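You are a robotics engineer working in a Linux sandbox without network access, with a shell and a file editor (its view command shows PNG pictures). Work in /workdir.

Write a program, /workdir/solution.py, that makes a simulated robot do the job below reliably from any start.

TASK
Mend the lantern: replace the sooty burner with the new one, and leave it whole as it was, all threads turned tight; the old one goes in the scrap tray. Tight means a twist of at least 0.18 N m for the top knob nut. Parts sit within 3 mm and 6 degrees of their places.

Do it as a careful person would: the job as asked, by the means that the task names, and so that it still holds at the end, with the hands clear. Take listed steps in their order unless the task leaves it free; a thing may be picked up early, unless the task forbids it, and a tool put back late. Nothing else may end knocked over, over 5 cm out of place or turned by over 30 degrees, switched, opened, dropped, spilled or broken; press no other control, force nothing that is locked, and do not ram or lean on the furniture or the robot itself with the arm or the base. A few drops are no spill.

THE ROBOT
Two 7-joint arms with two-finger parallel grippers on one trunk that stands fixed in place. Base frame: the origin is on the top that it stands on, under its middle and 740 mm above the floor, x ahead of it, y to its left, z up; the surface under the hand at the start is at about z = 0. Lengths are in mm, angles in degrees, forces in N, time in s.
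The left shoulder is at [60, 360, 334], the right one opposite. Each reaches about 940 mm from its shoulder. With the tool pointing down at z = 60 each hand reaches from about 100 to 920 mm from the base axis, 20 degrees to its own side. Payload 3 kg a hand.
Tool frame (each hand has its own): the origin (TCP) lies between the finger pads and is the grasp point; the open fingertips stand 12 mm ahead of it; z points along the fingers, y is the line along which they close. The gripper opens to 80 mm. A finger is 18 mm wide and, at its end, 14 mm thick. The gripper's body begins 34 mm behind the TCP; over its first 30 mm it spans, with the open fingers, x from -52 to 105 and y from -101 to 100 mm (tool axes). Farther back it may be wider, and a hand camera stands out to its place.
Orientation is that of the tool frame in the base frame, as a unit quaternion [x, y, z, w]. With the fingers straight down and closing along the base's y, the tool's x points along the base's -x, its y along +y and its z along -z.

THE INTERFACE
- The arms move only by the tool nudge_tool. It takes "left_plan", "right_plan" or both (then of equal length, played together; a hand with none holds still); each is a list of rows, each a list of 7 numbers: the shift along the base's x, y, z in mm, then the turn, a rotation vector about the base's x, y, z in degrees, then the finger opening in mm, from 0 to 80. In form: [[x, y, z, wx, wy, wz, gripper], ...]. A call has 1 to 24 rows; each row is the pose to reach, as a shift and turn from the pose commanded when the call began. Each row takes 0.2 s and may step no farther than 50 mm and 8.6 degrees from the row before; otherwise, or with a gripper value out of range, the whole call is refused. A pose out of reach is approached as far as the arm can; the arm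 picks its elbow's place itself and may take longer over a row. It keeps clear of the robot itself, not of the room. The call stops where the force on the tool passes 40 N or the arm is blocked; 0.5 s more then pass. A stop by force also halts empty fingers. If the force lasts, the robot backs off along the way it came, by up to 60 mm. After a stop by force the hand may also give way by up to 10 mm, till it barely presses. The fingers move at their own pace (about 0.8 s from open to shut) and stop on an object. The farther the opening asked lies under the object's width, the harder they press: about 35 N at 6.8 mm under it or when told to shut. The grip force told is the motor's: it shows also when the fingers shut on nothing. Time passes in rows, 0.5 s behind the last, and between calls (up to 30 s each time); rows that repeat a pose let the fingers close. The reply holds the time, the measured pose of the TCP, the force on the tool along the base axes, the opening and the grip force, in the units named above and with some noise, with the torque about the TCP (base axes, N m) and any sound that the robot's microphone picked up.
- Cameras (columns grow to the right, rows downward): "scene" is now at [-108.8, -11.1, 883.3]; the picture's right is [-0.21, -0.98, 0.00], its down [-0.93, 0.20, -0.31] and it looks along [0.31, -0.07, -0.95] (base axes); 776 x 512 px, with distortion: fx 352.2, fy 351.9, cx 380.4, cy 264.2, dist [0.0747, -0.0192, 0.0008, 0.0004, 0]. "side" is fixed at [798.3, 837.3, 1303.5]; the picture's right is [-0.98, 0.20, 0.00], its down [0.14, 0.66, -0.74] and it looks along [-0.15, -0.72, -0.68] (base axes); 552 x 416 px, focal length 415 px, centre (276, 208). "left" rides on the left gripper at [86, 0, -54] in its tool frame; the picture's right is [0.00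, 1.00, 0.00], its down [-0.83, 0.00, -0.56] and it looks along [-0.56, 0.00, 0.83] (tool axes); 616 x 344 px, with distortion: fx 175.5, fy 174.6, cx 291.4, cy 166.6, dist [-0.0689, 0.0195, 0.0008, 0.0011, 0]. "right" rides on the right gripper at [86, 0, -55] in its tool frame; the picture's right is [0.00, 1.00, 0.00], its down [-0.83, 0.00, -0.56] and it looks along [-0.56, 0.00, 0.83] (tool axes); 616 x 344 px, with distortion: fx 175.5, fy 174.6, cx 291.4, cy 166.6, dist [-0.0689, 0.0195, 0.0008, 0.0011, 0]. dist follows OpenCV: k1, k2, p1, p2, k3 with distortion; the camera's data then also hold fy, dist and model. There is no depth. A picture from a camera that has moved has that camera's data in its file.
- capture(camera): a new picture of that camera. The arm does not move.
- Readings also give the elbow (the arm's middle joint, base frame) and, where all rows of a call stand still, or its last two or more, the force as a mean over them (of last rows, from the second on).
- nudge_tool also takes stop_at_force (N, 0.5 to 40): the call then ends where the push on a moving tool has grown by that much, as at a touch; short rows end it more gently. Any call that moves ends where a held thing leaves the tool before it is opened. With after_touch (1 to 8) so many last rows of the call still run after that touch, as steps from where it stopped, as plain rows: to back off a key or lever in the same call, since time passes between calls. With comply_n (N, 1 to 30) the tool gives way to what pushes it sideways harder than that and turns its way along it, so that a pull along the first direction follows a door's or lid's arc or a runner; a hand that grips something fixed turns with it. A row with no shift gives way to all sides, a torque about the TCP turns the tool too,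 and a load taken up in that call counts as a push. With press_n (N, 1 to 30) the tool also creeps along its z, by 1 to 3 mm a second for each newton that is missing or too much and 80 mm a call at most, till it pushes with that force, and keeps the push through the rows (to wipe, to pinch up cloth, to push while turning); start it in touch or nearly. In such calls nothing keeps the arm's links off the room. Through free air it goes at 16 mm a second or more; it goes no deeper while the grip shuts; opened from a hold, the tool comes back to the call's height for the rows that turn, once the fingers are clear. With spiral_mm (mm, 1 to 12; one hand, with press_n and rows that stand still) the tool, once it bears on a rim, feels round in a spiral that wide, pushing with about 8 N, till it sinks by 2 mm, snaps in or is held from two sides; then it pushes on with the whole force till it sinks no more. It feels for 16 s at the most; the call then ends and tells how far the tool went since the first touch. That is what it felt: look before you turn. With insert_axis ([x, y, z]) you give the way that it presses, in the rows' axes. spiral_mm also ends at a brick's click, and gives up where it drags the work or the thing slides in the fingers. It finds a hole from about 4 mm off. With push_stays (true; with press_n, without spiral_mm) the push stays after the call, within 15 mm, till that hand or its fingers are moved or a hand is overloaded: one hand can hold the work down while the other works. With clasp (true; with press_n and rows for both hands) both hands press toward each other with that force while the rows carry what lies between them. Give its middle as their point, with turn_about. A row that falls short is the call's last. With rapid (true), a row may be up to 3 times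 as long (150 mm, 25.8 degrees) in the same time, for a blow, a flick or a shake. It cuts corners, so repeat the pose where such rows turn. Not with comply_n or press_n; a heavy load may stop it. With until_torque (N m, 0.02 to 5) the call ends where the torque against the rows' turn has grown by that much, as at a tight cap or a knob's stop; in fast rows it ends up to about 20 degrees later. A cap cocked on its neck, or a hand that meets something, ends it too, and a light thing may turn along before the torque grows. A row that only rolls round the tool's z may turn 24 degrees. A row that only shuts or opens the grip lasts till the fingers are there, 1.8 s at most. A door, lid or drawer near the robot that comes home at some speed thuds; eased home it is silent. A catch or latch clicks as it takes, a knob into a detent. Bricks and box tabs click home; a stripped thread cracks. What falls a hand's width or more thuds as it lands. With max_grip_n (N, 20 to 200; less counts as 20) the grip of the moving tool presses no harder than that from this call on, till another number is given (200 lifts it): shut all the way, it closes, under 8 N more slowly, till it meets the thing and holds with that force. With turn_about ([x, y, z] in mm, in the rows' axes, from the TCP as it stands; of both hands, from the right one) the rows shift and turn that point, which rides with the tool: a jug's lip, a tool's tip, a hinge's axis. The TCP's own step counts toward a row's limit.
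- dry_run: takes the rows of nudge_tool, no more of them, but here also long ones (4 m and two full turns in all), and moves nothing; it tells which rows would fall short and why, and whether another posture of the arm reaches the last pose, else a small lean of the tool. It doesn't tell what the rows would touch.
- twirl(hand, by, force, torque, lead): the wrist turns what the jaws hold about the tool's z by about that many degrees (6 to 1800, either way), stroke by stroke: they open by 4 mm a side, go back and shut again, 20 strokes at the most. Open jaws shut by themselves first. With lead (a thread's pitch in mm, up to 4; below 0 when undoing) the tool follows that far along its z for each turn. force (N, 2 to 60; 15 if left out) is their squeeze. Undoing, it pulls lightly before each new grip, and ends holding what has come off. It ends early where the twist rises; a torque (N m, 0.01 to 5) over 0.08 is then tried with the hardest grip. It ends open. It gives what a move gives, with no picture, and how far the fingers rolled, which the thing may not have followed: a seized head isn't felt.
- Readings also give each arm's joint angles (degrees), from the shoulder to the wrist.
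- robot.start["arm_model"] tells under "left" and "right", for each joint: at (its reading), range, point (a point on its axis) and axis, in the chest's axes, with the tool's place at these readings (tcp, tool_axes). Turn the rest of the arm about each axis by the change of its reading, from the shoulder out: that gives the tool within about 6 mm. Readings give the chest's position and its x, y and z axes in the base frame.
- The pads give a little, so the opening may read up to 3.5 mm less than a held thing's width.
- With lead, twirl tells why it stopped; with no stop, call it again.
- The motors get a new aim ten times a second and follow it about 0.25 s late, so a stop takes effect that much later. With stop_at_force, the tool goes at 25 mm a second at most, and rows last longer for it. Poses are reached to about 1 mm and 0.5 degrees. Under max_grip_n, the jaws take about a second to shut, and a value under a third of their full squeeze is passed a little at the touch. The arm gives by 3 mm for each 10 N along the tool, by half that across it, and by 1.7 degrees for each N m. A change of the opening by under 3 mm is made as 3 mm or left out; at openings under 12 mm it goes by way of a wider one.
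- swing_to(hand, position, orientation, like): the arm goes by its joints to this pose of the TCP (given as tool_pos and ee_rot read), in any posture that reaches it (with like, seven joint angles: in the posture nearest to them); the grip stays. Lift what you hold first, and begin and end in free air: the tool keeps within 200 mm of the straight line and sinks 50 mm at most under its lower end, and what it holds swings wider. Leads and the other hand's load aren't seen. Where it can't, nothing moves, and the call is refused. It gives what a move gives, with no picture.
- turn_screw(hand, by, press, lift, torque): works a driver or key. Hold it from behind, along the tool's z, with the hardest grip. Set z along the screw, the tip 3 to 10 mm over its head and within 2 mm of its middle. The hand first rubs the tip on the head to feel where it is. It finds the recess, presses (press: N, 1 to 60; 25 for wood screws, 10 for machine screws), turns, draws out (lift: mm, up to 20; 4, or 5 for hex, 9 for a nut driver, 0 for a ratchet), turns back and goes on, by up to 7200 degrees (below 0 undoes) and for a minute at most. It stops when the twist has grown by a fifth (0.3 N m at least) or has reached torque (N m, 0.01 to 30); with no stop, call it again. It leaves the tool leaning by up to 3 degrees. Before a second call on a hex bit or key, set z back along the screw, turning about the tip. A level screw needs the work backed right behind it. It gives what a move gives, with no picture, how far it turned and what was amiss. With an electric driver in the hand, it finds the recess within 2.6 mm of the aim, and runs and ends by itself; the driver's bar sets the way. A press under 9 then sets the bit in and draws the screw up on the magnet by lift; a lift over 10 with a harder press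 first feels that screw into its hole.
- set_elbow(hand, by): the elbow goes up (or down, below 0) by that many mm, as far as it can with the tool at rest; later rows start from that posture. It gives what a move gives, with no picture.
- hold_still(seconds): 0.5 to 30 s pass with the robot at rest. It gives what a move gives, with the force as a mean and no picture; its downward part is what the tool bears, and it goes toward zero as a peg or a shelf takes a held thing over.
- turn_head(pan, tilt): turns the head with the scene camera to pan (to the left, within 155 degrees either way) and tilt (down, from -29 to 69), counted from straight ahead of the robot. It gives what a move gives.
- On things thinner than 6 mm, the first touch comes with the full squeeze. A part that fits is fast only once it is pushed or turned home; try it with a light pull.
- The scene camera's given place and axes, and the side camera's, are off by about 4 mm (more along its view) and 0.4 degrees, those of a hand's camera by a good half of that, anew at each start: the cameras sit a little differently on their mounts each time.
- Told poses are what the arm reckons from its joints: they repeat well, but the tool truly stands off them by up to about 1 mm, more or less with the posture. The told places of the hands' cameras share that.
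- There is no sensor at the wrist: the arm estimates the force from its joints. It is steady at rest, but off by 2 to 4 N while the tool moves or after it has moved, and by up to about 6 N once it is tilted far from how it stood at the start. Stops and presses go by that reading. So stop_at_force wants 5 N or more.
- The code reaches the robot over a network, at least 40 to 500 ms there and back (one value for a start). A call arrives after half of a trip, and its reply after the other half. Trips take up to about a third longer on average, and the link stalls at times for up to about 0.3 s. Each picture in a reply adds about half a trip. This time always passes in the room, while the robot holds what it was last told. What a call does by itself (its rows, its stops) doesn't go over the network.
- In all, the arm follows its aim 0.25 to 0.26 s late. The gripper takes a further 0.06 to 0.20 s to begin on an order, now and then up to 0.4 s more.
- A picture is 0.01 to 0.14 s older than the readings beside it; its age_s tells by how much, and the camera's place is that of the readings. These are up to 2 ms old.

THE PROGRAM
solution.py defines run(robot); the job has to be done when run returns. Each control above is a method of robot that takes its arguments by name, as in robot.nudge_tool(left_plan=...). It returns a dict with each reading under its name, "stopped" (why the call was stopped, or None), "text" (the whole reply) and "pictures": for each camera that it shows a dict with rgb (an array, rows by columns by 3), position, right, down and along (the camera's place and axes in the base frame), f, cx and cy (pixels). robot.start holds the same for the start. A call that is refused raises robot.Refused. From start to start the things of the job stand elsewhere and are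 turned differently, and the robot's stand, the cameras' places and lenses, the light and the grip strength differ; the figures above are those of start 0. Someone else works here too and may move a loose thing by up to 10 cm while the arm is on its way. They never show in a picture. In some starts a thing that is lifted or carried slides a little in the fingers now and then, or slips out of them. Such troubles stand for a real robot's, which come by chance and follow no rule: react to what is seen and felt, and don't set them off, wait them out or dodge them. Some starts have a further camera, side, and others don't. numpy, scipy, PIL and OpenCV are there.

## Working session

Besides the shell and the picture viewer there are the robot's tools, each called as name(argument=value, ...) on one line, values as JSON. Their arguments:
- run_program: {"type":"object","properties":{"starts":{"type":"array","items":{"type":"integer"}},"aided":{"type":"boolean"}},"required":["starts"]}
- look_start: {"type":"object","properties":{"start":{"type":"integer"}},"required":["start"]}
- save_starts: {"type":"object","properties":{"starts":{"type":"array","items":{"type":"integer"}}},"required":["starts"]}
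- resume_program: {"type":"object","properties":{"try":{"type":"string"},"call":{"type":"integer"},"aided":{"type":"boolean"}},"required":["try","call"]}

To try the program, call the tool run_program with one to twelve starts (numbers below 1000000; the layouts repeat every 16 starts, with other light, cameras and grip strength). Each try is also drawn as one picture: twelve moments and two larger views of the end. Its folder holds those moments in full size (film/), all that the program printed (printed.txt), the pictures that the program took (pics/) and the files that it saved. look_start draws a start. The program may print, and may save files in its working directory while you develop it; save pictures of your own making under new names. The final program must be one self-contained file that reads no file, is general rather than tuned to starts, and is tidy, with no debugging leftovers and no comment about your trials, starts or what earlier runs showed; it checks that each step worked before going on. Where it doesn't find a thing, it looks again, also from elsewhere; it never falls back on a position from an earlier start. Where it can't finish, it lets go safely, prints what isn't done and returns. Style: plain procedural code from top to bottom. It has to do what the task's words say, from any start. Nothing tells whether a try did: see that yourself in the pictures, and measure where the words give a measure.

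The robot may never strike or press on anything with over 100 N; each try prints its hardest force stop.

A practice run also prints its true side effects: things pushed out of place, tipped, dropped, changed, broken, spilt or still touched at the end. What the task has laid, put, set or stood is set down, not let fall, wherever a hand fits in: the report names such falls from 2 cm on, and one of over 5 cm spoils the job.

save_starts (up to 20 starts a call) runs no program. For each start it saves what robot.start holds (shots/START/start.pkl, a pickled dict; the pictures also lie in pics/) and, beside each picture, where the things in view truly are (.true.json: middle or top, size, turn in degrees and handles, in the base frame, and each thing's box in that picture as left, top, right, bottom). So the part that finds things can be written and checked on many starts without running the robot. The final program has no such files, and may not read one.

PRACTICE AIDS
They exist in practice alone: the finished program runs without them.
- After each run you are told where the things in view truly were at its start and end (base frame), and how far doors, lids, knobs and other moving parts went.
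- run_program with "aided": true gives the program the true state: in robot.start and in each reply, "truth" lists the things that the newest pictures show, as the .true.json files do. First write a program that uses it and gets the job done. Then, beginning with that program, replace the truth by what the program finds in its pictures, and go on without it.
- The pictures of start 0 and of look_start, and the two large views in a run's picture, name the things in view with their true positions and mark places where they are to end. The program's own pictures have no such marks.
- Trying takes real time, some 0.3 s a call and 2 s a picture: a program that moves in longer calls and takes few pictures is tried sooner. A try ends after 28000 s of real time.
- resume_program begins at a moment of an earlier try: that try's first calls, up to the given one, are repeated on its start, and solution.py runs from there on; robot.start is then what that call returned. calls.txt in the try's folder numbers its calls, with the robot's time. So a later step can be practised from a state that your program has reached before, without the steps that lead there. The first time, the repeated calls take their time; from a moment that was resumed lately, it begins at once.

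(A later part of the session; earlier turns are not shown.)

```bash
cd /workdir; cat src/p0_head.py src/p1_arm.py src/p2_plan.py
```

```text
"""Mend the lantern: take it apart, change the burner, put it together and tighten the nut.

Lengths are in mm, angles in degrees.  A pose is (x, y, z, heading, tilt): the fingers point
toward the heading, raised from straight down by the tilt, with the hand camera on top.
"""
import cv2
import numpy as np
from scipy.spatial.transform import Rotation


class Trouble(Exception):
    """The job cannot go on."""


class Dropped(Exception):
    """A part has left the fingers."""


# The parts on the lantern's rod, from the top down.  seat: height of the foot on the lantern;
# grip: height of the TCP over the foot; back: how far the TCP stays short of the axis, so that the
# rod clears the hand camera; width: what the fingers close on; squeeze: their force in N.
PART_KEYS = ('seat', 'height', 'radius', 'grip', 'back', 'tilt', 'width', 'squeeze')
PARTS = {name: dict(zip(PART_KEYS, values)) for name, values in {
    'nut': (190, 21, 15, 16, 0, 0, 28.2, 30),
    'shade': (160, 30, 62, 31, 0, 50, 39.1, 30),
    'chimney': (149, 23, 25, 20, 0, 50, 49, 25),
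    'shield': (145, 17, 33, 20.5, 0, 50, 22, 30),
    'globe': (75, 70, 29, 63, 0, 50, 57.4, 20),
    'mantle': (99, 36, 14, 27, 0, 50, 26, 20),
    'sooty burner': (75, 24, 17, 28.5, 3, 61, 20.1, 30),
    'burner': (75, 24, 17, 28.5, 3, 61, 20.1, 30)}.items()}
COVERS = ['shade', 'chimney', 'shield', 'globe', 'mantle']
ROD_TOP, PITCH, THREAD_TURN = 198, 1, 2200

# ---------------------------------------------------------------- the arms

SIDE = {'left': 1, 'right': -1}
OTHER = {'left': 'right', 'right': 'left'}
LOWEST = np.array([-164, -99, -164, 6, -164, -33, -209.])
HIGHEST = np.array([164, 99, 164, 174, 164, 179, 119.])
# The joints and the TCP of the upright right arm, from its shoulder.
POINTS = np.array([[0, 0, 0], [0, 0, 0], [0, 0, 316], [82.5, 0, 316], [0, 0, 700], [0, 0, 700],
                   [-88, 0, 807], [-88, 0, 907.]])
# Its shape as capsules: link, the two ends, radius.  Link 8 is the hand, counted from the TCP.
CAPSULES = [
    (0, (0, 0, -290), (0, 0, -200), 62), (0, (-90, 0, -285), (-45, 0, -285), 62),
    (1, (0, 0, -170), (0, -20, -90), 60), (1, (0, -40, -50), (0, -75, 0), 58),
    (2, (0, 75, 0), (0, -20, 0), 58), (2, (0, 45, 45), (0, 20, 90), 58), (2, (0, 10, 140), (0, 0, 190), 58),
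    (3, (10, 10, 250), (82, 60, 316), 55), (4, (82, 0, 316), (82, -60, 316), 53),
    (4, (45, -35, 350), (10, -10, 385), 55), (5, (0, 0, 440), (0, 10, 490), 57),
    (5, (0, 55, 530), (0, 92, 655), 38), (5, (0, 82, 700), (0, 40, 700), 50),
    (6, (0, -5, 700), (-45, 0, 695), 47), (6, (-88, 0, 665), (-88, 0, 735), 46),
    (7, (-88, 0, 775), (-88, 0, 775), 46), (8, (0, -75, -124), (0, 75, -124), 22),
    (8, (0, -72, -72), (0, 72, -72), 32), (8, (0, -82, -52), (0, 82, -52), 20),
    (8, (-38, -40, -58), (-38, 40, -58), 17), (8, (45, 0, -88), (45, 0, -88), 14),
    (8, (89, 0, -66), (89, 0, -66), 23)]
FINGER = np.array([[0, 7, 2, 11], [0, 13, -14, 12], [0, 20, -28, 13.]])
SWIVELS = np.array([1, 18, -18, 36, -36, 54, -54, 72, -72, 90, -90.])
# Resting postures that keep the shoulder housings and the forearms away from the work.
REST = {'left': np.array([-80, -4, 98, 42, 0, 40, -20.]), 'right': np.array([-112, 12, 107, 48, 0, 42, -20.])}


def capsule_balls(a, b, radius):
    a, b = np.array(a, float), np.array(b, float)
    count = 1 + int(np.ceil(np.linalg.norm(b - a) / (1.2 * radius)))
    return np.column_stack([np.linspace(a, b, count), np.full(count, radius)])


BALL_LINK = np.concatenate([[c[0]] * len(capsule_balls(*c[1:])) for c in CAPSULES])
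BALLS = np.vstack([capsule_balls(*c[1:]) for c in CAPSULES])
# The head's mast with its foot and bracket, and the space behind it, which the arms stay out of.
MAST = np.vstack([capsule_balls((-5, 0, 100), (-145, 0, 850), 22), capsule_balls((0, 0, 0), (0, 0, 45), 52),
                  capsule_balls((-90, 0, 90), (58, 0, 90), 27), capsule_balls((-150, 0, 100), (-290, 0, 850), 60)])


def wrapped(angle):
    return (np.asarray(angle) + 180) % 360 - 180


def tool_axes(pose):
    """The tool's x, y and z axes as the columns of a matrix."""
    heading, tilt = np.radians(pose[..., 3]), np.radians(pose[..., 4])
    ch, sh, ct, st = np.cos(heading), np.sin(heading), np.cos(tilt), np.sin(tilt)
    return np.stack([np.stack([ch * ct, sh, ch * st], -1), np.stack([sh * ct, -ch, sh * st], -1),
                     np.stack([st, 0 * st, -ct], -1)], -2)


def link_frames(hand, q):
    """For n postures: the axes (n, 9, 3, 3) and origins (n, 9, 3) of the base, the links and the TCP."""
    axes = np.tile(np.eye(3), (len(q), 9, 1, 1))
    origins = np.tile([60., 360 * SIDE[hand], 334], (len(q), 9, 1))
    for i in range(8):
        axes[:, i + 1] = axes[:, i]
        origins[:, i + 1] = origins[:, i] + axes[:, i] @ (POINTS[i] - POINTS[max(i - 1, 0)])
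        if i < 7:
            angle = np.radians(q[:, i:i + 1]) * (1 if i % 2 else -SIDE[hand])
            a, b = (2, 0) if i % 2 else (0, 1)
            axes[:, i + 1, :, a] = np.cos(angle) * axes[:, i, :, a] + np.sin(angle) * axes[:, i, :, b]
            axes[:, i + 1, :, b] = np.cos(angle) * axes[:, i, :, b] - np.sin(angle) * axes[:, i, :, a]
    return axes, origins


def arm_balls(hand, q, gap=80):
    """Balls that cover the arm: centres (n, b, 3), radii and links."""
    axes, origins = link_frames(hand, q)
    finger = FINGER + [0, gap / 2, 0, 0]
    balls = np.vstack([BALLS, finger, finger * [1, -1, 1, 1]])
    link = np.concatenate([BALL_LINK, [8] * 6])
    local = (balls[:, :3] - np.vstack([POINTS[:1], POINTS[:7], POINTS[:1]])[link]) * [1, -SIDE[hand], 1]
    centres = [origins[:, k, None] + local[link == k] @ axes[:, k].transpose(0, 2, 1) for k in range(9)]
    return np.concatenate(centres, 1), balls[:, 3], link


def track(hand, q, poses, rounds=2):
    """Move the postures to the poses by the least joint motion, as the arm does; also gives the miss."""
    goal = tool_axes(poses)
    for _ in range(rounds):
        axes, origins = link_frames(hand, q)
        spin = np.stack([axes[:, i + 1, :, 1] if i % 2 else -SIDE[hand] * axes[:, i + 1, :, 2] for i in range(7)], 1)
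        jacobian = np.concatenate([np.cross(spin, origins[:, 8:] - origins[:, 1:8]), 300 * spin], 2)
        error = np.hstack([poses[:, :3] - origins[:, 8], 150 * np.cross(axes[:, 8], goal, axis=1).sum(2)])
        square = jacobian.transpose(0, 2, 1) @ jacobian + 30 * np.eye(6)
        step = np.degrees(jacobian @ np.linalg.solve(square, error[..., None]))[..., 0]
        q = q + step * np.minimum(1, 20 / (np.abs(step).max(1, keepdims=True) + 1e-9))
    return q, np.abs(error).max(1)


def postures(hand, poses):
    """For each pose a posture for each swivel of the elbow, in one stack (poses x swivels, 7)."""
    poses = np.repeat(poses, len(SWIVELS), 0)
    goal, signs = tool_axes(poses), np.array([-SIDE[hand], 1, -SIDE[hand]])
    wrist = poses[:, :3] - 207 * goal[:, :, 2] - [60, 360 * SIDE[hand], 334]
    way = wrist / np.linalg.norm(wrist, axis=1, keepdims=True)
    span = np.clip(np.linalg.norm(wrist, axis=1) - 50, 230, 690)
    bend = np.degrees(np.arccos((span ** 2 - 326.6 ** 2 - 392.8 ** 2) / (2 * 326.6 * 392.8)))
    lift = np.degrees(np.arccos((span ** 2 + 326.6 ** 2 - 392.8 ** 2) / (2 * 326.6 * span)))
    upper = np.column_stack([np.arctan2(way[:, 1], way[:, 0]), np.radians(75.4 - lift) - np.arcsin(way[:, 2])])
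    swivel = Rotation.from_rotvec(way * np.resize(SWIVELS, len(poses))[:, None], degrees=True)
    shoulder = (swivel * Rotation.from_euler('ZY', upper)).as_euler('ZYZ', degrees=True) * signs
    mirrored = wrapped(shoulder * [1, -1, 1] + [180, 0, 180])
    nearer = np.abs(mirrored).sum(1, keepdims=True) < np.abs(shoulder).sum(1, keepdims=True)
    q = np.column_stack([np.where(nearer, mirrored, shoulder), bend + 26.8, np.zeros((len(poses), 3))])
    remaining = link_frames(hand, q)[0][:, 4].transpose(0, 2, 1) @ goal
    q[:, 4:] = Rotation.from_matrix(remaining).as_euler('ZYZ', degrees=True) * signs
    middle = (LOWEST + HIGHEST) / 2
    return wrapped(track(hand, q, poses, 12)[0] - middle) + middle


def distances(a, b):
    """Between all points of a (..., i, 3) and of b (..., j, 3)."""
    square = (a ** 2).sum(-1)[..., None] + (b ** 2).sum(-1)[..., None, :] - 2 * a @ np.swapaxes(b, -1, -2)
    return np.sqrt(np.maximum(square, 0))


def block_distances(points, blocks):
    """From points to upright blocks with round corners: x, y, turn, half length, half width, radius, top."""
    x, y, turn, length, width, radius, top = np.asarray(blocks, np.float32).reshape(-1, 7).T
    points = points.astype(np.float32)
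    dx, dy, c, s = points[..., :1] - x, points[..., 1:2] - y, np.cos(np.radians(turn)), np.sin(np.radians(turn))
    along, across = np.maximum(np.abs(dx * c + dy * s) - length, 0), np.maximum(np.abs(dy * c - dx * s) - width, 0)
    beside, above = np.sqrt(along ** 2 + across ** 2) - radius, points[..., 2:] - top
    return np.sqrt(np.maximum(beside, 0) ** 2 + np.maximum(above, 0) ** 2) + np.minimum(np.maximum(beside, above), 0)


def slack(world, hand, q, gap=80, load=None):
    """How much room each posture has beyond the safety margins.

    load is the radius of a held part and how far it hangs under the TCP.
    """
    centres, radii, link = arm_balls(hand, q, gap)
    outer, inner, in_hand = link >= 3, link <= 2, link == 8
    tcp = link_frames(hand, q)[1][:, 8]
    other, other_radii, _ = arm_balls(OTHER[hand], world['joints'][OTHER[hand]][None])
    fixed = np.vstack([np.column_stack([other[0], other_radii + 24]), MAST + [0, 0, 0, 18]]).astype(np.float32)
    room = [(distances(centres[:, outer].astype(np.float32), fixed[:, :3]) - fixed[:, 3]).min(2) - radii[outer],
            (distances(centres[:, link >= 6], centres[:, inner]) - radii[inner]).min(2) - radii[link >= 6] - 24,
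            np.minimum(q - LOWEST, HIGHEST - q) - 5]
    blocks = np.vstack(list(world['blocks'].values()))
    handled = np.hypot(tcp[:, :1] - blocks[:, 0], tcp[:, 1:2] - blocks[:, 1]) < 12
    apart = block_distances(centres[:, outer], blocks) - (radii + np.where(in_hand, 5, 14))[outer, None]
    room.append(np.where(handled[:, None] & in_hand[outer, None], 99, apart).min(2))
    arm = outer & ~in_hand
    room.append(centres[:, arm, 2] - radii[arm] - 14)
    room += [780 - np.abs(centres[:, outer, 1]) - radii[outer], centres[:, outer, 0] - radii[outer] + 330]
    if load:
        grown = blocks + [0, 0, 0, 0, 0, load[0], 0]
        room.append(np.where(handled, 99, block_distances(tcp - [0, 0, load[1]], grown) - 5))
        room.append(distances(tcp - [0, 0, load[1] / 2], fixed[:, :3]) - fixed[:, 3] - load[0] + 8)
    return np.hstack(room).min(1)


def between(a, b, mm=45, degrees=7.5):
    """The poses from a (left out) to b in even steps; a and b may be stacks of poses."""
    change = np.abs(b - a)
    steps = max(np.linalg.norm(change[..., :3], axis=-1).max() / mm,
                np.linalg.norm(change[..., 3:], axis=-1).max() / degrees, 1)
    return np.linspace(a, b, int(np.ceil(steps)) + 1)[1:]


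def follow(world, hand, q, paths, gap=80, load=None):
    """Play n paths (n, k, 5) from the postures q: the last postures and the least slack on the way."""
    q, least = q.copy(), np.full(len(q), 99.)
    for k in range(1, paths.shape[1]):
        alive = np.flatnonzero(least > -12)
        if len(alive) == 0 or np.allclose(paths[alive, k - 1], paths[alive, k]):
            continue
        for poses in between(paths[alive, k - 1], paths[alive, k], 45, 12):
            keep = least[alive] > -12
            now = alive[keep]
            if len(now):
                moved, miss = track(hand, q[now], poses[keep], 3)
                smooth = np.minimum(60 - 20 * miss, 2 * (35 - np.abs(moved - q[now]).max(1)))
                least[now] = np.minimum.reduce([least[now], smooth, slack(world, hand, moved, gap, load)])
                q[now] = moved
    return q, least


# ---------------------------------------------------------------- planning

AMPLE, SCANT = 6, -8
TRAVEL_HEIGHT, SWING_HEIGHT = 245, 330
HEADINGS = np.arange(-180, 180, 4.)


def at_height(poses, z):
    poses = np.array(poses, float)
    poses[..., 2] = z
    return poses


def visits(x, y, steps, headings=HEADINGS):
    """A chain of poses for each place and heading (n, k, 5); a step is (distance back, z, tilt)."""
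    back, z, tilt = np.array(steps, float).T
    x, y, headings = (np.reshape(values, (-1, 1)) for values in (x, y, headings))
    x, y = x - back * np.cos(np.radians(headings)), y - back * np.sin(np.radians(headings))
    return np.stack(np.broadcast_arrays(x, y, z, headings, tilt), -1)


def straight_ways(world, hand, chains, costs, gap, load):
    """Ways up, across and through a chain that keep the arm's posture: (score, slack, path), best first."""
    start, q, found = world['pose'][hand], world['joints'][hand][None], []
    chains = chains.copy()
    turns = wrapped(chains[:, 0, 3] - start[3])
    chains[..., 3] += (start[3] + turns - chains[:, 0, 3])[:, None]
    costs = costs + np.abs(turns) / 40
    for level, extra in ((max(TRAVEL_HEIGHT, 215 + (load[1] if load else 0)), 0), (380, 2)):
        up = at_height(start, max(level, start[2]))
        risen, room = follow(world, hand, q, np.array([[start, up]]), gap, load)
        if extra and room[0] < 0:
            break
        for batch in np.split(np.argsort(costs)[:1400], [12, 90, 300, 700]):
            if len(batch) == 0 or (found and found[0][0] >= 1.5 * AMPLE - costs[batch[0]] - extra):
                break
            over = at_height(chains[batch, :1], np.maximum(level, chains[batch, :1, 2]))
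            paths = np.concatenate([np.broadcast_to(up, over.shape), over, chains[batch]], 1)
            least = follow(world, hand, np.tile(risen, (len(batch), 1)), paths, gap, load)[1]
            found += [(min(room, 2 * AMPLE) - cost - extra, room, path)
                      for room, cost, path in zip(least, costs[batch], paths) if room > SCANT]
            found.sort(key=lambda way: -way[0])
    return found


def joint_slack(world, hand, a, b, gap, load):
    """The least slack on the straight lines in joint space from the postures a to b."""
    a, b = np.broadcast_arrays(np.atleast_2d(a), np.atleast_2d(b))
    q = np.linspace(a, b, 2 + int(np.abs(b - a)[:, :6].max() / 7))[1:]
    tcp = link_frames(hand, q.reshape(-1, 7))[1][:, 8]
    room = np.minimum(slack(world, hand, q.reshape(-1, 7), gap, load), (tcp[:, 2] - 270) / 2)
    return room.reshape(len(q), -1).min(0)


def joint_ways(world, hand, q, goals, rooms, gap, load):
    """Ways in joint space from q to the goals, straight or by a posture between: (goal number, slack, postures)."""
    direct = np.minimum(rooms, joint_slack(world, hand, q, goals, gap, load))
    found = [(i, direct[i], [goal]) for i, goal in enumerate(goals)]
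    if direct.max() < min(rooms.max(), 2 * AMPLE):
        numbers = np.resize(np.arange(min(len(goals), 12)), 600)
        vias = (q + goals[numbers]) / 2 + world['dice'].normal(0, [30, 25, 30, 25, 20, 20, 20], (len(numbers), 7))
        least = np.minimum(rooms[numbers], slack(world, hand, vias, gap, load) - AMPLE)
        for ends, count in ((np.tile(q, (len(vias), 1)), 160), (goals[numbers], 80)):
            order = np.argsort(-least)
            best = order[:count]
            least[order[count:]] = -99
            pair = (ends[best], vias[best]) if count == 160 else (vias[best], ends[best])
            least[best] = np.minimum(least[best], joint_slack(world, hand, *pair, gap, load))
        found += [(i, room, [via, goals[i]]) for i, room, via in zip(numbers, least, vias)]
    return [way for way in found if way[1] > SCANT]


def high_postures(world, hand, chains, costs, gap, load, tries=120):
    """Postures above the chains from which they can be played: postures, slack and chain numbers, best first."""
    numbers = np.argsort(costs + world['dice'].uniform(0, 2, len(costs)))[:tries]
    bottom = chains[0, :, 2].argmin()
    q = postures(hand, chains[numbers, bottom])
    numbers = np.repeat(numbers, len(SWIVELS))
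    least = np.minimum(slack(world, hand, q, gap, load), 60 - 20 * track(hand, q, chains[numbers, bottom], 1)[1])
    keep = np.argsort(costs[numbers] - np.minimum(least, 3 * AMPLE))[:150]
    back = chains[numbers[keep], bottom::-1]
    back = np.concatenate([back, at_height(back[:, -1:], np.maximum(back[:, -1:, 2], SWING_HEIGHT))], 1)
    q, room = follow(world, hand, q[keep], back, gap, load)
    least, numbers = np.minimum(least[keep], room), numbers[keep]
    best = np.argsort(costs[numbers] - np.minimum(least, 3 * AMPLE))[:40]
    best = best[least[best] > SCANT]
    return q[best], least[best], numbers[best]


def swung_ways(world, hand, q, chains, costs, gap, load):
    """Ways that swing from q to a new posture over a chain: (score, slack, postures, chain), best first."""
    high, rooms, numbers = high_postures(world, hand, chains, costs, gap, load)
    found = []
    for i, room, way in joint_ways(world, hand, q, high, rooms, gap, load) if len(high) else []:
        effort = np.abs(np.diff([q] + way, axis=0)).max(1).sum() / 60
        found.append((min(room, 3 * AMPLE) - costs[numbers[i]] - effort, room, way, chains[numbers[i]]))
    return sorted(found, key=lambda way: -way[0])
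```

```bash
cd /workdir; cat src/p3_move.py src/p4_know.py src/p5_job.py
```

```text
# ---------------------------------------------------------------- moving


def note(world, reply):
    world['reply'] = reply
    for hand in SIDE:
        world['joints'][hand] = np.array(reply[hand + '_joint angles'], float)
    return reply


def tool(world, hand):
    """The measured place and axes of a tool."""
    reply = world['reply']
    return np.array(reply[hand + '_tool_pos'], float), Rotation.from_quat(reply[hand + '_ee_rot']).as_matrix()


def aim_here(world, hand):
    """Take the measured pose as the commanded one, as the robot does after a stop."""
    place, axes = world['aim'][hand] = tool(world, hand)
    heading, tilt = np.degrees(np.arctan2([axes[0, 1], axes[2, 0]], [-axes[1, 1], -axes[2, 2]]))
    world['pose'][hand] = np.array([*place, heading, tilt])


def nudge(world, rows, **options):
    return note(world, world['robot'].nudge_tool(**{world['hand'] + '_plan': np.array(rows, float).tolist()}, **options))


def rows_to(world, poses):
    place, axes = world['aim'][world['hand']]
    turns = Rotation.from_matrix(tool_axes(poses) @ axes.T).as_rotvec(degrees=True)
    return np.column_stack([poses[:, :3] - place, turns, np.full(len(poses), world['gap'][world['hand']])])


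def check_held(world):
    """Raise Dropped if the part that the hand should hold has left it."""
    name = world['held']
    if name and world['reply'][world['hand'] + '_finger_gap'] < PARTS[name]['width'] - 5:
        world['held'] = None
        raise Dropped(name)


def glide(world, path, mm=45, **options):
    """Move the working hand through the poses; gives False if it was stopped or held back."""
    hand = world['hand']
    path = np.vstack([world['pose'][hand], path])
    path[:, 3] += path[0, 3] + wrapped(path[1, 3] - path[0, 3]) - path[1, 3]
    path[0] = world['pose'][hand]
    legs = [between(a, b, mm) for a, b in zip(path, path[1:]) if not np.allclose(a, b, atol=0.05)]
    poses = np.vstack([np.vstack([leg, leg[-1:]]) for leg in legs])[:-1] if legs else path[-1:]
    while len(poses):
        turned = np.abs(poses[:24, 3:] - world['pose'][hand][3:]).sum(1) > 95
        count = turned.argmax() if turned.any() else 24
        reply = nudge(world, rows_to(world, poses[:count]), **options)
        last, poses = poses[:count][-1], poses[count:]
        world['pose'][hand], world['aim'][hand] = last, (last[:3], tool_axes(last))
        stopped = reply['stopped'] or 'out of reach' in reply['text']
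        if stopped or np.linalg.norm(tool(world, hand)[0] - last[:3]) > 6:
            aim_here(world, hand)
            check_held(world)
            return False
    check_held(world)
    return True


def here(world, **changes):
    """The commanded pose of the working hand with some of x, y, z, heading and tilt changed."""
    pose = world['pose'][world['hand']].copy()
    for i, key in enumerate(('x', 'y', 'z', 'heading', 'tilt')):
        pose[i] = changes.get(key, pose[i])
    return pose


def set_gap(world, gap, **options):
    """Open or shut the fingers and give the opening that they reach."""
    world['gap'][world['hand']] = gap
    nudge(world, [[0, 0, 0, 0, 0, 0, gap]], **options)
    return world['reply'][world['hand'] + '_finger_gap']


def swing(world, hand, way):
    """Swing through the postures in stretches that are nearly straight; gives False if the robot refuses."""
    for goal in way:
        start = world['joints'][hand]
        for count in (1, 2, 3, 4):
            tcp = link_frames(hand, np.linspace(start, goal, 2 * count + 1))[1][:, 8]
            sag = np.minimum(tcp[:-1:2, 2], tcp[2::2, 2]) - tcp[1::2, 2]
            if np.linalg.norm(tcp[1::2] - (tcp[:-1:2] + tcp[2::2]) / 2, axis=1).max() < 130 and sag.max() < 25:
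                break
        for q in np.linspace(start, goal, count + 1)[1:]:
            axes, origins = link_frames(hand, q[None])
            try:
                reply = note(world, world['robot'].swing_to(
                    hand=hand, position=origins[0, 8].tolist(), like=q.tolist(),
                    orientation=Rotation.from_matrix(axes[0, 8]).as_quat().tolist()))
            except world['robot'].Refused:
                return False
            aim_here(world, hand)
            check_held(world)
            if reply['stopped'] or np.abs(world['joints'][hand] - q).max() > 25:
                return False
    return True


def open_gap(part):
    return min(80, part['width'] + 24)


def load_of(world):
    """The finger opening to allow for, and the radius and hang of the held part."""
    part = PARTS.get(world['held'])
    if part:
        return open_gap(part), (part['radius'], part['grip'])
    return world['gap'][world['hand']], None


def rise(world):
    """Bring the working hand up to where it may swing."""
    x, y, z, heading, tilt = here(world)
    if z < SWING_HEIGHT - 20:
        dx, dy, turn = (grid.ravel() for grid in np.meshgrid([0, 70, -70], [0, 70, -70], [0, 20, -20]))
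        chains = visits(x + dx, y + dy, [(0, SWING_HEIGHT, tilt)], heading + turn)
        ways = straight_ways(world, world['hand'], chains, np.hypot(dx, dy) / 40, *load_of(world))
        if not ways or not glide(world, ways[0][2]):
            raise Trouble('the arm found no way up')


def rest(world, hand):
    """Put an arm in its resting posture, well above the work."""
    world['hand'] = hand
    for _ in range(4):
        q = world['joints'][hand]
        if np.abs(q - REST[hand]).max() < 12:
            return
        rise(world)
        q = world['joints'][hand]
        ways = joint_ways(world, hand, q, REST[hand][None], np.array([99.]), *load_of(world))
        if ways:
            swing(world, hand, max(ways, key=lambda way: min(way[1], 2 * AMPLE) - len(way[2]))[2])
    raise Trouble('the %s arm found no way to its resting place' % hand)


def use(world, hand):
    if hand != world['hand']:
        rest(world, world['hand'])
        world['hand'] = hand


def reachable(world, path):
    """Ask the robot whether the arm would get through the path."""
    path = np.vstack([here(world), path])
    poses = np.vstack([between(a, b, 1000, 80) for a, b in zip(path, path[1:])])
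    reply = world['robot'].dry_run(**{world['hand'] + '_plan': rows_to(world, poses[:24]).tolist()})
    return 'fall short' not in reply['text']


def visit(world, chains, costs=0, upto=0):
    """Take the working hand to the best of the chains, as far as its pose number upto; gives that chain."""
    hand, costs = world['hand'], np.zeros(len(chains)) + costs
    needed = AMPLE
    for attempt in range(6):
        gap, load = load_of(world)
        level = np.abs(tool_axes(here(world)) - world['aim'][hand][1]).max() < 0.08 and here(world)[2] < 700
        ways = straight_ways(world, hand, chains, costs, gap, load) if level else []
        score, room = ways[0][:2] if ways else (-99, -99)
        if room < needed or score < AMPLE - 5 - costs.min():
            rooms, numbers = high_postures(world, hand, chains, costs, gap, load)[1:]
            better = len(rooms) and attempt < 2 and min(rooms[0], 2 * AMPLE) - costs[numbers[0]] > score + 5
        else:
            better = False
        path = None if better else next((way[2] for way in ways[:4] if reachable(world, way[2])), None)
        if path is not None:
            if glide(world, path[:3 + upto]):
                path[:, 3] += here(world)[3] - path[2 + upto, 3]
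                return path[2:]
            glide(world, [here(world, z=max(here(world)[2], TRAVEL_HEIGHT))], 20)
            continue
        rise(world)
        swings = swung_ways(world, hand, world['joints'][hand], chains, costs, gap, load)
        for way in swings[:12:4]:
            q = world['joints'][hand]
            if swing(world, hand, way[2]) or np.abs(q - world['joints'][hand]).max() > 3:
                break
        needed = 0
    raise Trouble('the arm found no clear way')


def best_hand(world, chain_sets):
    """The hand that has the most room for all the sets of chains; the one at work if it has enough."""
    resting = dict(world, joints=REST)
    rooms = {}
    for hand in (world['hand'], OTHER[world['hand']]):
        found = [high_postures(resting, hand, chains, np.zeros(len(chains)), gap, None)[1] for chains, gap in chain_sets]
        rooms[hand] = min(np.sort(np.append(room, [-99] * 4))[-4:].mean() for room in found)
        if rooms[hand] >= AMPLE + 2:
            break
    return max(rooms, key=rooms.get)
# ---------------------------------------------------------------- where things are


def record(world, name, x, y, foot, turn=0):
    """Note where a thing stands, and the room that it takes."""
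    world['where'][name] = np.array([x, y, foot], float)
    if name == 'lantern':
        blocks = [[x, y, 0, 0, 0, 56, 62], [x, y, 0, 0, 0, 36, 81], [x, y, 0, 0, 0, 8, ROD_TOP]]
        for part in world['stack']:
            record(world, part, x, y, PARTS[part]['seat'])
    elif name == 'leaflet':
        blocks = [[x, y, turn, 210, 97 * (7.6 - k) / 8, 3, 265 * (k + 1) / 8] for k in range(8)]
    elif name == 'tray':
        blocks = [[x, y, turn, 68, 53, 2, 30]]
    elif name == 'stand':
        blocks = [[x, y, turn, 50, 50, 0, -8], [x, y, 0, 0, 0, 3, 21]]
    else:
        blocks = [[x, y, 0, 0, 0, PARTS[name]['radius'], foot + PARTS[name]['height']]]
    world['blocks'][name] = np.array(blocks, float)


def forget(world, name):
    world['blocks'].pop(name, None)
    if name in world['stack']:
        world['stack'].remove(name)


def note_room(world):
    """Keep the arms off what stands on the far side of the table, and off the wall at its left end."""
    wall = max(442, world['where']['tray'][1] + 215)
    world['blocks']['room'] = np.array([[750, 0, 0, 300, 900, 0, 115], [672, wall + 500, 0, 500, 500, 0, 2000.]])


# ---------------------------------------------------------------- handling the parts

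# The feet of the mast and of the arms, as blocks.
FEET = np.array([[0, 0, 0, 35, 0, 55, 100], [20, 360, 0, 55, 35, 62, 140], [20, -360, 0, 55, 35, 62, 140]])
HOPS = [(0, 0)] + [(r * np.cos(a), r * np.sin(a)) for r, n in ((1.8, 6), (3.6, 12)) for a in np.arange(n) * 2 * np.pi / n]


def free_spots(world, name):
    """Places on the table with room for the part, and what it costs to go there."""
    part, (x, y) = PARTS[name], (grid.ravel() for grid in np.mgrid[40:431:20, -400:331:20])
    blocks = np.vstack(list(world['blocks'].values()) + [FEET])
    room = block_distances(np.column_stack([x, y, 0 * x]), blocks).min(1) - part['radius']
    spots = np.column_stack([x, y, np.tile([0, 0, 0, part['radius'], part['height']], (len(x), 1))])
    kept = world['kept free']
    free = (room > 22) & ((block_distances(kept[:, :3], spots) - kept[:, 3:]).min(0, initial=99) > 10)
    away = np.hypot(x - world['where']['lantern'][0], y - world['where']['lantern'][1])
    costs = away / 70 + np.maximum(45 - room, 0) / 12
    free &= away > 95 + part['radius']
    return x[free], y[free], costs[free]


def spot_visits(x, y, costs, steps, headings):
    """Chains and their costs for all pairs of a place and a heading."""
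    count = len(headings)
    return visits(np.repeat(x, count), np.repeat(y, count), steps, np.tile(headings, len(x))), np.repeat(costs, count)


def clear_height(part):
    """How high the TCP has to be for the held part to pass over the rod."""
    return max(TRAVEL_HEIGHT, ROD_TOP + 17 + part['grip'])


def lantern_steps(name):
    """The steps of a visit to the lantern: where the rod shows beside the held part, over it, and down."""
    part = PARTS[name]
    aside = 1.35 * part['radius'] + 12 if part['tilt'] else 0
    return [(aside, clear_height(part), part['tilt']), (part['back'], clear_height(part), part['tilt']),
            (part['back'], part['seat'] + part['grip'], part['tilt'])]


def table_steps(name, foot=0):
    part = PARTS[name]
    return [(part['back'], foot + part['grip'] + 55, part['tilt']), (part['back'], foot + part['grip'], part['tilt'])]


def over(world, place, back, z):
    """The pose at a height that brings the TCP to a place, or that far short of it."""
    heading = np.radians(here(world)[3])
    return here(world, x=place[0] - back * np.cos(heading), y=place[1] - back * np.sin(heading), z=z)


def feel_down(world, z, wanted, mm=5, force=6):
    """Sink toward z and give the height reached; a stop above the wanted height has to come twice."""
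    x, y = here(world)[:2]
    reached = np.inf
    for _ in range(4):
        glide(world, [here(world, x=x, y=y, z=z)], mm, stop_at_force=force)
        last, reached = reached, tool(world, world['hand'])[0][2]
        if reached <= wanted or reached > last - 0.8:
            break
    return reached


def grasp(world, name, z):
    """Sink to the height z around the part and shut the fingers; gives whether they hold it."""
    part = PARTS[name]
    glide(world, [here(world, z=min(here(world)[2], z + 28))], 30)
    if feel_down(world, z, z + 1.5) < z + 3:
        if abs(set_gap(world, part['width'] - 8, max_grip_n=part['squeeze']) - part['width'] + 1) < 3.5:
            return True
        set_gap(world, open_gap(part))
    glide(world, [here(world, z=max(z + 55, TRAVEL_HEIGHT if name in world['stack'] else 0))], 25)
    return False


def lift(world, name):
    """Raise the grasped part off the rod or the table."""
    on_rod = name in world['stack']
    world['held'] = name
    forget(world, name)
    z = clear_height(PARTS[name]) if on_rod else here(world)[2] + 40
    if not glide(world, [here(world, z=z)], 14):
        raise Trouble('the %s does not come free' % name)


def let_go(world, z):
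    """Open the fingers around the part and rise to the height z."""
    name, world['held'] = world['held'], None
    set_gap(world, open_gap(PARTS[name]))
    glide(world, [here(world, z=z)], 25)


def take(world, name):
    """Pick a part from the lantern or from the table."""
    part = PARTS[name]
    world['gap'][world['hand']] = open_gap(part)
    for _ in range(6):
        x, y, foot = world['where'][name]
        chain = visit(world, visits(x, y, lantern_steps(name)[1:] if name in world['stack'] else table_steps(name)))
        if not still_there(world, name):
            continue
        glide(world, [over(world, world['where'][name], part['back'], chain[0, 2])])
        if grasp(world, name, foot + part['grip']):
            return lift(world, name)
    raise Trouble('the %s could not be grasped' % name)


def set_down(world, name, z):
    """Lower the held part till it stands, which it should with the TCP at z, and let go of it."""
    glide(world, [here(world, z=z + 14)], 25)
    feel_down(world, z - 6, z + 2, 2.5)
    let_go(world, z + 55)


def park(world, name):
    """Stand the held part on a free place of the table."""
    part = PARTS[name]
    turns = [0, 25, -25, 50, -50, 80, -80, 120, -120, 170] if part['tilt'] else [0, 45, -45, 90, -90]
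    visit(world, *spot_visits(*free_spots(world, name), table_steps(name), here(world)[3] + np.array(turns)))
    offset = held_offset(world, name)
    record(world, name, *(here(world)[:2] + offset[:2]), 0)
    set_down(world, name, -offset[2])
    still_there(world, name)


def line_up(world, name, chains):
    """Bring the held part over the rod; gives the height of the TCP over the part's foot."""
    for _ in range(4):
        chain = visit(world, chains(*world['where']['lantern'][:2]))
        if still_there(world, 'lantern'):
            offset = held_offset(world, name)
            glide(world, [over(world, world['where']['lantern'] - offset, 0, chain[0, 2])], 30)
            glide(world, [here(world, z=ROD_TOP + 5 - offset[2])], 20)
            return -offset[2], chain
    raise Trouble('the lantern does not stay in its place')


def thread(world, name):
    """Put the held part over the rod and down to its seat."""
    part = PARTS[name]
    for _ in range(3):
        hang = line_up(world, name, lambda x, y: visits(x, y, lantern_steps(name)))[0]
        seat, (x, y, reached) = part['seat'] + hang, here(world)[:3]
        for dx, dy in HOPS:
            if dx or dy:
                glide(world, [here(world, z=reached + 3), here(world, x=x + dx, y=y + dy, z=reached + 3)])
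            reached = feel_down(world, seat - 4, seat + 2)
            if reached - hang + part['height'] < ROD_TOP - 6:
                break
        if reached > seat + 2.5 and reached - hang + part['height'] < ROD_TOP - 6:
            reached = feel_down(world, seat - 4, seat + 2, force=11)
        if reached <= seat + 2.5:
            let_go(world, clear_height(part))
            world['stack'].append(name)
            record(world, 'lantern', *world['where']['lantern'])
            return
        glide(world, [here(world, z=clear_height(part))], 14)
    raise Trouble('the %s does not go down to its seat' % name)


def scrap(world, name):
    """Lay the held burner in the tray; the hand stands steeper for that, to clear the rim."""
    for _ in range(4):
        x, y, floor = world['where']['tray']
        visit(world, visits(x, y, [(0, 130, 38), (0, floor + 33, 38)]))
        if still_there(world, 'tray'):
            glide(world, [over(world, world['where']['tray'], -10, 130)])
            return set_down(world, name, floor + 33)
    raise Trouble('the tray does not stay in its place')


def bring_burner(world, swapper):
    """Move the new burner to a place where the swapping hand can take it from the side."""
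    part = PARTS['burner']
    for _ in range(6):
        x, y, foot = world['where']['burner']
        chains = np.vstack([visits(x, y, [(0, foot + 80, tilt), (0, foot + grip, tilt)], HEADINGS[::3])
                            for tilt, grip in ((12, 18), (28, 18), (44, 18), (57, 23))])
        use(world, best_hand(world, [(chains, 58)]))
        world['gap'][world['hand']] = 58
        grip = visit(world, chains, chains[:, 0, 4] / 20)[1, 2] - foot
        if not still_there(world, 'burner'):
            continue
        x, y, foot = world['where']['burner']
        glide(world, [here(world, x=x, y=y), here(world, x=x, y=y, z=foot + 42)], 30)
        z = feel_down(world, foot + grip, foot + grip + 4)
        if z < foot + grip + 8 and 16 < set_gap(world, 12, max_grip_n=part['squeeze']) < 40:
            break
        set_gap(world, 58)
        glide(world, [here(world, z=foot + 85)], 25)
    else:
        raise Trouble('the new burner could not be grasped')
    lift(world, 'burner')
    chains, costs = spot_visits(*free_spots(world, 'burner'), table_steps('burner'), np.arange(-180, 180, 30))
    q, rooms, numbers = high_postures(dict(world, joints=REST), swapper, chains, costs, 44, None, 400)
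    if len(q) == 0:
        raise Trouble('there is no room to put the new burner')
    ends = chains[numbers, -1]
    spots = ends[:, :2] + part['back'] * np.column_stack([np.cos(np.radians(ends[:, 3])), np.sin(np.radians(ends[:, 3]))])
    costs = costs[numbers] + np.maximum(2 * AMPLE - rooms, 0)
    tilt = here(world)[4]
    chain = visit(world, *spot_visits(*spots.T, costs, [(0, 80, tilt), (0, grip, tilt)], np.arange(-180, 180, 30)))
    chosen = np.linalg.norm(spots - chain[0, :2], axis=1).argmin()
    low = follow(world, swapper, q[chosen][None], np.array([[at_height(ends[chosen], SWING_HEIGHT), ends[chosen]]]))[0]
    centres, radii, _ = arm_balls(swapper, low, 44)
    world['kept free'] = np.column_stack([centres[0], radii])
    record(world, 'burner', *chain[0, :2], 0)
    set_down(world, 'burner', z - foot + 4)
    still_there(world, 'burner')


# ---------------------------------------------------------------- the nut


def nut_visits(x, y, half, way):
    """Chains that come down on the nut and turn by twice half, to the left (way 1) or to the right (-1)."""
    chains = visits(x, y, [(0, TRAVEL_HEIGHT, 0), (0, 206.1, 0), (0, 206, 0)])
    chains[..., 3] += way * half * np.array([-1, -1, 1])
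    return chains


def nut_stroke(world):
    """The hand for the nut and half the longest stroke that it has room for."""
    x, y, _ = world['where']['lantern']
    resting, options = dict(world, joints=REST), []
    for half in (87, 65, 45, 30, 18):
        for hand in (world['hand'], OTHER[world['hand']]):
            rooms = high_postures(resting, hand, nut_visits(x, y, half, 1), np.zeros(len(HEADINGS)), 40, None)[1]
            options.append((np.sort(np.append(rooms, [-99] * 3))[-3:].mean(), hand, half))
            if options[-1][0] >= AMPLE + 2:
                return hand, half
    return max(options)[1:]


def roll(world, pose, gap, degrees=22, **options):
    """Open or shut the fingers, then turn to the pose; gives whether it got there."""
    hand = world['hand']
    world['gap'][hand] = gap
    pose[3] = here(world)[3] + wrapped(pose[3] - here(world)[3])
    poses = between(here(world), pose, 45, degrees)[:23]
    reply = nudge(world, np.vstack([[0, 0, 0, 0, 0, 0, gap], rows_to(world, poses)]), **options)
    world['pose'][hand], world['aim'][hand] = poses[-1], (poses[-1, :3], tool_axes(poses[-1]))
    if reply['stopped'] or 'press_n' in options or 'out of reach' in reply['text']:
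        aim_here(world, hand)
    return not reply['stopped']


def stroke(world, heading, degrees=22, **options):
    """Grip the nut and turn it toward the heading; gives how far it turned."""
    before, part = here(world), PARTS['nut']
    rising = PITCH * wrapped(heading - before[3]) / 360
    roll(world, here(world, z=before[2] + rising, heading=heading), part['width'] - 8, degrees,
         max_grip_n=part['squeeze'], **options)
    if abs(world['reply'][world['hand'] + '_finger_gap'] - part['width']) > 4:
        raise Trouble('the fingers have lost the nut')
    return abs(wrapped(here(world)[3] - before[3]))


def unscrew(world, half):
    """Undo the nut and lift it off."""
    hand = world['hand']
    world['gap'][hand] = 50
    for _ in range(5):
        chain = visit(world, nut_visits(*world['where']['lantern'][:2], half, 1))
        if still_there(world, 'nut'):
            glide(world, [over(world, world['where']['nut'], 0, TRAVEL_HEIGHT)])
            if grasp(world, 'nut', 206):
                break
    else:
        raise Trouble('the nut could not be grasped')
    start, turned, due = here(world), 0, THREAD_TURN + 100
    turned = stroke(world, start[3] + min(2 * half, 50), 8, press_n=20)
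    for _ in range(150):
        if turned >= due:
            weight = world['robot'].hold_still(seconds=0.5)[hand + '_wrist_force'][2]
            z = here(world)[2]
            free = glide(world, [here(world, z=z + 7)], 2.5, stop_at_force=7)
            if free and world['robot'].hold_still(seconds=0.5)[hand + '_wrist_force'][2] > weight - 4:
                return lift(world, 'nut')
            glide(world, [here(world, z=z)], 3)
            due += 360
        if due > 2 * THREAD_TURN:
            break
        roll(world, at_height(start, 206 + min(6, PITCH * turned / 360)), 38)
        turned += stroke(world, start[3] + np.clip(due - turned + 1, 10, 2 * half))
    raise Trouble('the nut does not come off')


def seat_nut(world, half):
    """Find the rod's tip with the held nut: where it fits, it sinks lower than beside it."""
    for _ in range(3):
        hang = line_up(world, 'nut', lambda x, y: nut_visits(x, y, half, -1))[0]
        x, y = here(world)[:2]
        glide(world, [here(world, x=x + 4)])
        heights = [feel_down(world, ROD_TOP + hang - 7, ROD_TOP + hang + 1.5, 1.5)]
        for dx, dy in HOPS:
            glide(world, [here(world, z=max(heights) + 2), here(world, x=x + dx, y=y + dy, z=max(heights) + 2)])
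            heights.append(feel_down(world, ROD_TOP + hang - 7, ROD_TOP + hang + 1.5, 1.5))
            if heights[-1] < max(heights) - 1.2 and heights[-1] > ROD_TOP + hang - 5:
                return
        glide(world, [here(world, z=TRAVEL_HEIGHT)], 14)
    raise Trouble('the nut does not go onto the rod')


def twist(world):
    return world['reply'][world['hand'] + '_torque'][2]


def screw_on(world, half):
    """Run the nut down and tighten it, pressing on it so that the lantern does not turn along."""
    seat_nut(world, half)
    start, turned = here(world), 0
    for _ in range(200):
        if turned < THREAD_TURN - 500:
            turned += stroke(world, start[3] - 2 * half, press_n=8)
        else:
            turned += stroke(world, start[3] - min(2 * half, 150), 7, press_n=20, until_torque=0.3)
            if twist(world) > 0.25:
                stroke(world, here(world)[3] - 6, 3, press_n=20)
                if twist(world) > 0.33:
                    break
        if turned > THREAD_TURN + 1200:
            raise Trouble('the nut does not get tight')
        world['held'] = None
        roll(world, at_height(start, 206 + max(0, 6 - PITCH * turned / 360)), 38)
    world['held'] = 'nut'
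    let_go(world, TRAVEL_HEIGHT)
    world['stack'].append('nut')
    record(world, 'lantern', *world['where']['lantern'])


# ---------------------------------------------------------------- the job


def begin(robot):
    world = {'robot': robot, 'joints': {}, 'pose': {}, 'aim': {}, 'gap': dict.fromkeys(SIDE, 80), 'hand': 'left',
             'held': None, 'where': {}, 'blocks': {}, 'stack': ['sooty burner'] + COVERS[::-1] + ['nut'],
             'kept free': np.zeros((0, 4)), 'dice': np.random.default_rng(0)}
    note(world, robot.start)
    for hand in SIDE:
        aim_here(world, hand)
    return world


def mend(world):
    survey(world)
    for hand in ('right', 'left'):
        rest(world, hand)
    look_for_burner(world)
    x, y, _ = world['where']['lantern']
    bare = dict(world, hand='left', blocks={key: value for key, value in world['blocks'].items() if key not in PARTS})
    swapper = best_hand(bare, [(visits(x, y, lantern_steps('burner')), 44)])
    stacker = best_hand(dict(bare, hand=swapper), [(visits(x, y, lantern_steps(name)), 80) for name in ('globe', 'shade')])
    bring_burner(world, swapper)
    world['hand'], at_work = stacker, world['hand']
    turner, half = nut_stroke(world)
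    world['hand'] = at_work
    use(world, turner)
    unscrew(world, half)
    park(world, 'nut')
    use(world, stacker)
    for name in COVERS:
        take(world, name)
        park(world, name)
    use(world, swapper)
    take(world, 'sooty burner')
    scrap(world, 'sooty burner')
    take(world, 'burner')
    thread(world, 'burner')
    use(world, stacker)
    for name in COVERS[::-1]:
        take(world, name)
        thread(world, name)
    use(world, turner)
    take(world, 'nut')
    screw_on(world, half)
    rise(world)


def run(robot):
    world = begin(robot)
    try:
        mend(world)
    except (Trouble, Dropped) as trouble:
        print('Not done:', repr(trouble))
```

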